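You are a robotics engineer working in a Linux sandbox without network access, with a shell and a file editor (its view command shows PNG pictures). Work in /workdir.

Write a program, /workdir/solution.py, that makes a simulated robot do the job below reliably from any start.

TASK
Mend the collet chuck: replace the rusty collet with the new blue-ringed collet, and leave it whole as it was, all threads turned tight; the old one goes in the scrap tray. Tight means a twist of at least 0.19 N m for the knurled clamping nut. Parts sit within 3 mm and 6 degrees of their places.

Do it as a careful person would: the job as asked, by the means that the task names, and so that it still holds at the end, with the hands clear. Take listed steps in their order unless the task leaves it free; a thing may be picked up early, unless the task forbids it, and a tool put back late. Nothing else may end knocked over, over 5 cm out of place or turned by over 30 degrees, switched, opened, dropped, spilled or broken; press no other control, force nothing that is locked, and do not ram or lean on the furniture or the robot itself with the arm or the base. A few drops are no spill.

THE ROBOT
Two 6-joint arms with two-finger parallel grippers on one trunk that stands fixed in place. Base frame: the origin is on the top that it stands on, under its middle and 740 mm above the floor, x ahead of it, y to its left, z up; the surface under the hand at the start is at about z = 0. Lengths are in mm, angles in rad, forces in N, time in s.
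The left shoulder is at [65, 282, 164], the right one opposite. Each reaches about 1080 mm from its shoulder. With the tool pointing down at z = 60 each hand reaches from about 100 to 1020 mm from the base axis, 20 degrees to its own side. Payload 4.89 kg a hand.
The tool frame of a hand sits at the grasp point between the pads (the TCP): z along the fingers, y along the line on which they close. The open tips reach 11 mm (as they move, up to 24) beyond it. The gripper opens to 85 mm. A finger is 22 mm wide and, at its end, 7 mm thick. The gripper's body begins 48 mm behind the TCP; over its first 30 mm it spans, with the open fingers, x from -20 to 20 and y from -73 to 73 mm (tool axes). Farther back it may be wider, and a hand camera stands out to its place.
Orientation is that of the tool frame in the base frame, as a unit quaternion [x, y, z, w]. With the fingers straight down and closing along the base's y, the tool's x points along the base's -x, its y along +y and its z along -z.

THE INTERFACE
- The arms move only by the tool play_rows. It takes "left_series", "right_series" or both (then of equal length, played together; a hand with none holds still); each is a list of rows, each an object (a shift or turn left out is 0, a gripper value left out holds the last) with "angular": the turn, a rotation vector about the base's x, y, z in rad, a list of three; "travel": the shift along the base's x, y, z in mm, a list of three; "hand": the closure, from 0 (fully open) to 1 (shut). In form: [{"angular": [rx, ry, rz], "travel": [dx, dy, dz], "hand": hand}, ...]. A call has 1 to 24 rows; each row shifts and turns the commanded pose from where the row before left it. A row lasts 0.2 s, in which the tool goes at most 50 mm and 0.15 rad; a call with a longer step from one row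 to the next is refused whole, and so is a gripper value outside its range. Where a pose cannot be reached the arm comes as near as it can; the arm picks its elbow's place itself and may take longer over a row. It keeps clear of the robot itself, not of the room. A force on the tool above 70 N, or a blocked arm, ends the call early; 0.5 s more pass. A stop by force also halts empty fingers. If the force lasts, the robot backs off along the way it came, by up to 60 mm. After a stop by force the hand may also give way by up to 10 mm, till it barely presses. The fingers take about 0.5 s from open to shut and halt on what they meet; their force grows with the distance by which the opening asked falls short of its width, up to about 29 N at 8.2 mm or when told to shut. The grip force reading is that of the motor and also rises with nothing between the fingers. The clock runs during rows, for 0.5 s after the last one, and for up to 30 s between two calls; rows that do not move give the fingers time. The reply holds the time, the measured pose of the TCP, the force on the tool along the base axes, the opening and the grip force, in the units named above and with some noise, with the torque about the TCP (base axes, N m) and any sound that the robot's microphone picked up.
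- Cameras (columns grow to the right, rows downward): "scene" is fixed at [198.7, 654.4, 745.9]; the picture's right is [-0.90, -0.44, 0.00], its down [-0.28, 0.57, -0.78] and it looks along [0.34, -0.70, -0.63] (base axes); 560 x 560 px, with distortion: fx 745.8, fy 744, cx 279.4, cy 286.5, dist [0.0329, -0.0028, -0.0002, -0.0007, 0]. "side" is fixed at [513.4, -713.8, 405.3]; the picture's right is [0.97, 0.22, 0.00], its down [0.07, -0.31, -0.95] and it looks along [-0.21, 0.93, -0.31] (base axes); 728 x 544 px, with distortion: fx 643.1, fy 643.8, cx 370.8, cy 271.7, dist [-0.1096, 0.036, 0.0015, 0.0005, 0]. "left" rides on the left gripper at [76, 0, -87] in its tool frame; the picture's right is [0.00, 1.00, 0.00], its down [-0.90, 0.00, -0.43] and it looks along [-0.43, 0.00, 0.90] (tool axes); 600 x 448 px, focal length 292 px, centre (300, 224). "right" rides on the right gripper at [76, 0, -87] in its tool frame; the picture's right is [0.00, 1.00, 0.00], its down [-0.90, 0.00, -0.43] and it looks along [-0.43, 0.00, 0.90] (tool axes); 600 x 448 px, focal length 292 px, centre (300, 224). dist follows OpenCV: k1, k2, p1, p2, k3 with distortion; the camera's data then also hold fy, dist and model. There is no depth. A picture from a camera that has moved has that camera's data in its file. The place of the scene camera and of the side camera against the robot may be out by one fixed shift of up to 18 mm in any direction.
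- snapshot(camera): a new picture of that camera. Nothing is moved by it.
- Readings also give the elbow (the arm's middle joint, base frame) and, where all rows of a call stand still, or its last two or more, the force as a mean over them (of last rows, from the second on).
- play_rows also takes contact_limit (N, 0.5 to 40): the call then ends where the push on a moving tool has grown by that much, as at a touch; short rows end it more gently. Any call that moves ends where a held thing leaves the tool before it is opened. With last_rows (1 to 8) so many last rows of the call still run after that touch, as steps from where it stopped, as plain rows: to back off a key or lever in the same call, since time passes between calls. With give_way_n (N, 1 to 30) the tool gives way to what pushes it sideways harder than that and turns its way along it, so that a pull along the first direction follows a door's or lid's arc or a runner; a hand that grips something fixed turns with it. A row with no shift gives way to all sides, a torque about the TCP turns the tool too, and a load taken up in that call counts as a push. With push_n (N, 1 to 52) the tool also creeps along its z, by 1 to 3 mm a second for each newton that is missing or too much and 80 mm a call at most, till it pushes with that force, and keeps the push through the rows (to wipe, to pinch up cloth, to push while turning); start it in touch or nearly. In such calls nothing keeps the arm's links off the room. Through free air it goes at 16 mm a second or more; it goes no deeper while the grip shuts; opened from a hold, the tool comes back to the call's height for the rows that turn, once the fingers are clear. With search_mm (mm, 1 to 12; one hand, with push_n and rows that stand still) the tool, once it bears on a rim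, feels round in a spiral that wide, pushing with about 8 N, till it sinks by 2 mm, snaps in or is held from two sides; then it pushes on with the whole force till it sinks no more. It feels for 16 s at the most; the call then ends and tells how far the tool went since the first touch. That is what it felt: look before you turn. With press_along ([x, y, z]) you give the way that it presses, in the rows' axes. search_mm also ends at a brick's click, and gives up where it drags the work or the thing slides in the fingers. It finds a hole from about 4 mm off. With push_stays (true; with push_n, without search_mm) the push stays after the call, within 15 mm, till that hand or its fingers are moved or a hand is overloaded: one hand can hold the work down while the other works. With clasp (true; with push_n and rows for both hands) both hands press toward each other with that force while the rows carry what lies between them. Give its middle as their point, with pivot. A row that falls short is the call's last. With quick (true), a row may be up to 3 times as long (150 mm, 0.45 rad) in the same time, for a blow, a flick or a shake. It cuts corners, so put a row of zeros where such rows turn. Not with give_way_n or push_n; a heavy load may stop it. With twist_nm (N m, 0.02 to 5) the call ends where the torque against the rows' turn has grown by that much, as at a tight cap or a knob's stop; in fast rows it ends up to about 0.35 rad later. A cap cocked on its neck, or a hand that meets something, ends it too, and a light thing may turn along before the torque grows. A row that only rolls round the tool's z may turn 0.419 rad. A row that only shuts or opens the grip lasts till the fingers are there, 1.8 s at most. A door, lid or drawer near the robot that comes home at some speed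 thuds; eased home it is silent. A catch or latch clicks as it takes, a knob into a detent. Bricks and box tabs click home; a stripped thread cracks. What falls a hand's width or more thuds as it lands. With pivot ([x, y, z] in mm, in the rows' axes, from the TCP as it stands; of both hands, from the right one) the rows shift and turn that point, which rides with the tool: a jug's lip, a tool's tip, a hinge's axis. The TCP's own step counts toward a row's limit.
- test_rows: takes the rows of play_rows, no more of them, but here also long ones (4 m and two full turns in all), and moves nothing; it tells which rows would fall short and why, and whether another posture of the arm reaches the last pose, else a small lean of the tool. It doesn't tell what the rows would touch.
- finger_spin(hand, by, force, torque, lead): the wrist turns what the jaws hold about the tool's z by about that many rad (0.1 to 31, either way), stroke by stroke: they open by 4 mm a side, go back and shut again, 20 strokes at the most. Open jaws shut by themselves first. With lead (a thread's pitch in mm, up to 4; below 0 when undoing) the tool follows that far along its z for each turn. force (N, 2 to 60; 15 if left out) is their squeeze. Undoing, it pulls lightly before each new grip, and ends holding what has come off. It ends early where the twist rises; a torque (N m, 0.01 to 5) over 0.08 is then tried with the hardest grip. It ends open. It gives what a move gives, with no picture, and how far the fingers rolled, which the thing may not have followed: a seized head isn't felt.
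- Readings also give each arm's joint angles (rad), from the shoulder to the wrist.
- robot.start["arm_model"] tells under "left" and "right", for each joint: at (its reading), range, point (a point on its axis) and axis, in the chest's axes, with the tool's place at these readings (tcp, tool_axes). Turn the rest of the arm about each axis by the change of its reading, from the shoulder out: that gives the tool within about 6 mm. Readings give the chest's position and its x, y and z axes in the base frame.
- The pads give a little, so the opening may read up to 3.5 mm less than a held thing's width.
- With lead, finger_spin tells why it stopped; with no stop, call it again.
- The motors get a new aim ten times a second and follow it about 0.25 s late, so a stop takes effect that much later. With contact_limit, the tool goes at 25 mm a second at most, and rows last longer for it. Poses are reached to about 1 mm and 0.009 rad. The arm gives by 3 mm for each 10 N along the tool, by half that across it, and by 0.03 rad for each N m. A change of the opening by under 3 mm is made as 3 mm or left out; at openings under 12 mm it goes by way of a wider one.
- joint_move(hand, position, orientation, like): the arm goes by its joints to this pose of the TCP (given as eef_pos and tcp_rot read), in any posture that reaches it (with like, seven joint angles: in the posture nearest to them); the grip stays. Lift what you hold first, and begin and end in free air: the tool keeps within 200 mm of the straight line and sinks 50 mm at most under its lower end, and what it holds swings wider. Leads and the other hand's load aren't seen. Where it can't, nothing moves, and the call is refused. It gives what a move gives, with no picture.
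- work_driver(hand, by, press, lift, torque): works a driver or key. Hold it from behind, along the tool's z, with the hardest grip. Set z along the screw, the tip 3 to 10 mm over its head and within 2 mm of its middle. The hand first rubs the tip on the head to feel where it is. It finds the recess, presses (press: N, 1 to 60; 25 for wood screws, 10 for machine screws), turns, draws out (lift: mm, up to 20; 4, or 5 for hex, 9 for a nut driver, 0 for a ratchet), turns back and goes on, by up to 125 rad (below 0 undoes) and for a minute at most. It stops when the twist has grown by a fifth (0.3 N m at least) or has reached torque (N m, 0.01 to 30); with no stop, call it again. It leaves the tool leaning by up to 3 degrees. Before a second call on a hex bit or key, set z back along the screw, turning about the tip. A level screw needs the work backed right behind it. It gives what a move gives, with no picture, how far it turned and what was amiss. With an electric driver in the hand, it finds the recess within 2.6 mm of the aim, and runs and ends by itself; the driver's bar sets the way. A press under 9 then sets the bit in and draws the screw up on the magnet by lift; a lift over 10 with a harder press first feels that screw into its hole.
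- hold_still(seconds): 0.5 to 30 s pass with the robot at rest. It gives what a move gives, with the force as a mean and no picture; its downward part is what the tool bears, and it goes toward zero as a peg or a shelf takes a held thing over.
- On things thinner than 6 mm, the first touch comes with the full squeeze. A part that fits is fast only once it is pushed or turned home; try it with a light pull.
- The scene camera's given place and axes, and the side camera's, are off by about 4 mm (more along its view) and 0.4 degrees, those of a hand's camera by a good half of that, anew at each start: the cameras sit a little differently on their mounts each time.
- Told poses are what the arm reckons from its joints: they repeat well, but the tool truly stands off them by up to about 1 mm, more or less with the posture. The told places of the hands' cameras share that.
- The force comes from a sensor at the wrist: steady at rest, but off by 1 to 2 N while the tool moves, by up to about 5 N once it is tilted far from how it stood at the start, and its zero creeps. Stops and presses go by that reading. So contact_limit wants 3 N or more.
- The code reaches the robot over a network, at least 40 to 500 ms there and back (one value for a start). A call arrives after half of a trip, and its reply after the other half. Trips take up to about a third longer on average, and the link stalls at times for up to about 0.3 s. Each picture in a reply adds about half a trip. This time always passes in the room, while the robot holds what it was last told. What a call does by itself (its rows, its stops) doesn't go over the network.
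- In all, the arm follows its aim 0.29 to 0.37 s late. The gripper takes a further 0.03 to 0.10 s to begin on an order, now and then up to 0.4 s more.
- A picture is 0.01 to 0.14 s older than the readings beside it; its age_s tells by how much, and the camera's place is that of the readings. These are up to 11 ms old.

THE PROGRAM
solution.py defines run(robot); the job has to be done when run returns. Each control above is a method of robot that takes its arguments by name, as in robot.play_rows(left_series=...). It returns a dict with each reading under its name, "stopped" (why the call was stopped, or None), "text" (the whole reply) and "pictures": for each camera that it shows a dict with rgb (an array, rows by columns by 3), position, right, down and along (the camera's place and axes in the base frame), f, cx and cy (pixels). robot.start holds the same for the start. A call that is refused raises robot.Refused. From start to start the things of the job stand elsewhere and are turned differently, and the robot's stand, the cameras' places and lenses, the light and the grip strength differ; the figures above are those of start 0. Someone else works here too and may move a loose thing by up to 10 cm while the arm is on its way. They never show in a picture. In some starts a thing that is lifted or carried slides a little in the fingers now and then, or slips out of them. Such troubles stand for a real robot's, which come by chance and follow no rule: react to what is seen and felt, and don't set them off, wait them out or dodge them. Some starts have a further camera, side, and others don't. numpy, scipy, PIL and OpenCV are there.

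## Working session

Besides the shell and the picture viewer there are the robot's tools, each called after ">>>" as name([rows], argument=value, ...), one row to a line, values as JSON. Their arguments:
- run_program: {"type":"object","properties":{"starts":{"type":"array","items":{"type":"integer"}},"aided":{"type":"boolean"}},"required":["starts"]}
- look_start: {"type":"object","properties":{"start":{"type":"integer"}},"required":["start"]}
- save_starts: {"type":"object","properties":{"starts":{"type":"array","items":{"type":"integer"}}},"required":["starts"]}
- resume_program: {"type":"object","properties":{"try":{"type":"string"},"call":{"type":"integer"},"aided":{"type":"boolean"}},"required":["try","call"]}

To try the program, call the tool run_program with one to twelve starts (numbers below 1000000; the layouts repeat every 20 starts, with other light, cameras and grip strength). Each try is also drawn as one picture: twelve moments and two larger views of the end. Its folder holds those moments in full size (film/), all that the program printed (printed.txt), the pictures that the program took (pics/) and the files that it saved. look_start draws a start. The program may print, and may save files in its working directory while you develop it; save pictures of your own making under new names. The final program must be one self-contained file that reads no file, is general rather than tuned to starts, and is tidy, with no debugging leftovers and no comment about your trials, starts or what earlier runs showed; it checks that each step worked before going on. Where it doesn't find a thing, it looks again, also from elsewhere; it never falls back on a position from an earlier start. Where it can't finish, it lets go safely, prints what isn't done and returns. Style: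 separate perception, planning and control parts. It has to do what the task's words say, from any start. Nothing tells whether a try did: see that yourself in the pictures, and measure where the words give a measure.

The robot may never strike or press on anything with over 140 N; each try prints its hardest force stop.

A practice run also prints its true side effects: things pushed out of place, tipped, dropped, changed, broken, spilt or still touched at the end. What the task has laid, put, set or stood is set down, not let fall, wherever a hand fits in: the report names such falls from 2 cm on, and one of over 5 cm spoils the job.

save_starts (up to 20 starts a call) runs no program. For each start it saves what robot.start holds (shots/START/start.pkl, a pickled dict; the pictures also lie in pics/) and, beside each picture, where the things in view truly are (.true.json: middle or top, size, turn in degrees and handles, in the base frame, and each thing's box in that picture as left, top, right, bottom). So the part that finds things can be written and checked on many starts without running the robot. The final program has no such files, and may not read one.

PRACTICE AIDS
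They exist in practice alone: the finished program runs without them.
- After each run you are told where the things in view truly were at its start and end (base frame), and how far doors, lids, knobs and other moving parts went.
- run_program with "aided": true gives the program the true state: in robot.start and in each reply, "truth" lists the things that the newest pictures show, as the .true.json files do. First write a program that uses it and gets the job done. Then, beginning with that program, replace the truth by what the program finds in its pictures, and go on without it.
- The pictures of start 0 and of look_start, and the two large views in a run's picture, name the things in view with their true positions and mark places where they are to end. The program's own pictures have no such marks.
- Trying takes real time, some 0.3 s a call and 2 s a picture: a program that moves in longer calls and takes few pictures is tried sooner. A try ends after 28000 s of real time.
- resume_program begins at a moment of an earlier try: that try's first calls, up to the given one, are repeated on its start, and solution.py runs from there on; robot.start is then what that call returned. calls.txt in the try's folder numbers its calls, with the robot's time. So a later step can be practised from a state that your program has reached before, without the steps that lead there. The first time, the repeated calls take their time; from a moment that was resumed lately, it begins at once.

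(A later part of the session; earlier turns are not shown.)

View /tmp/sheet.png

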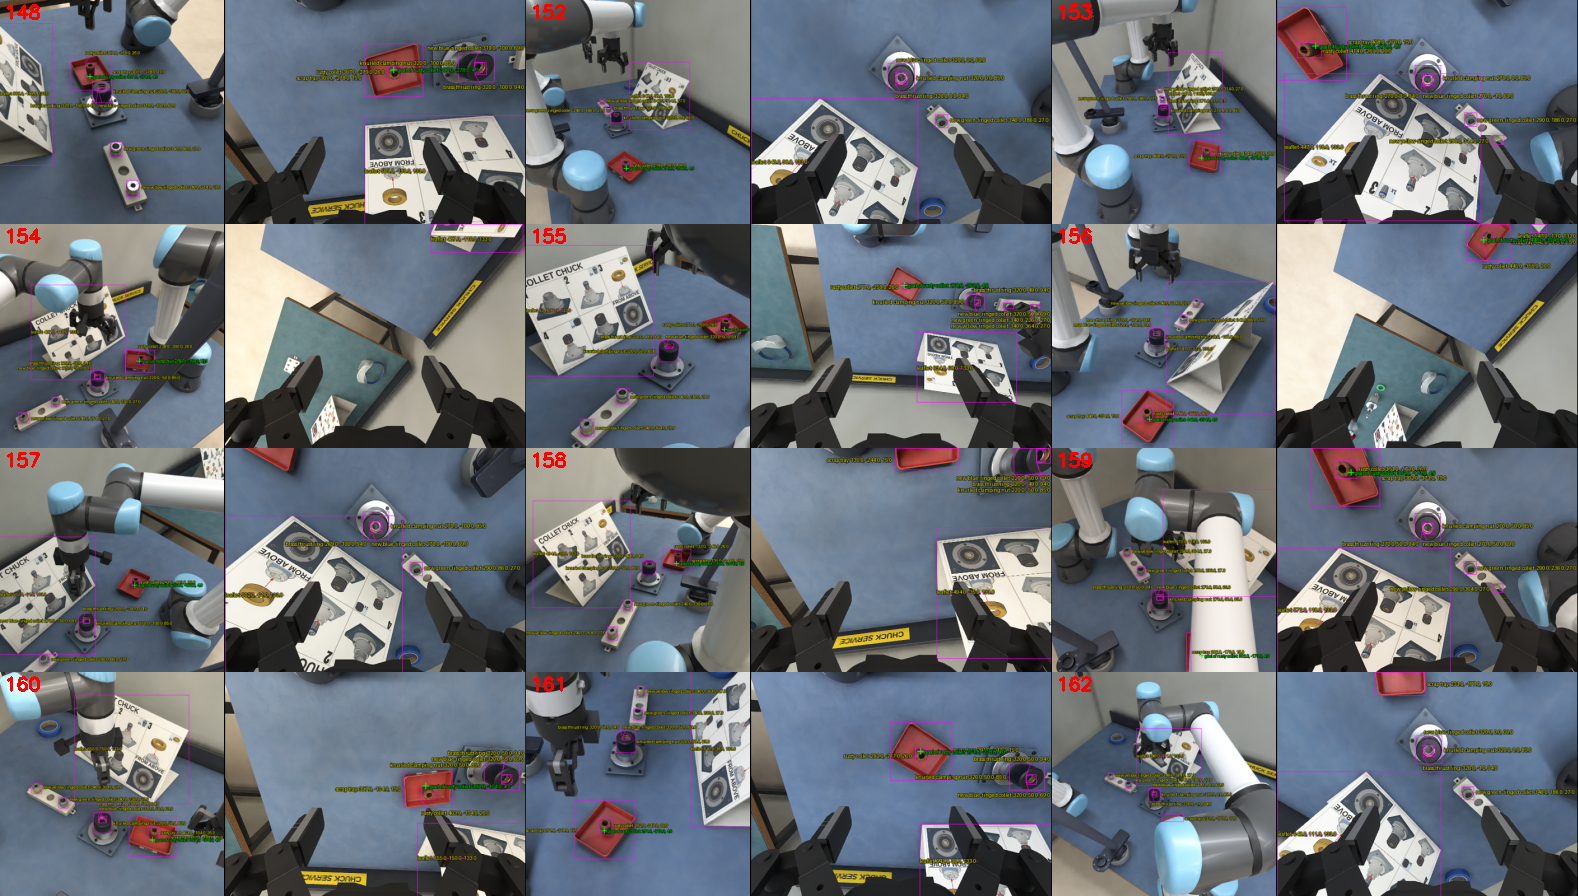

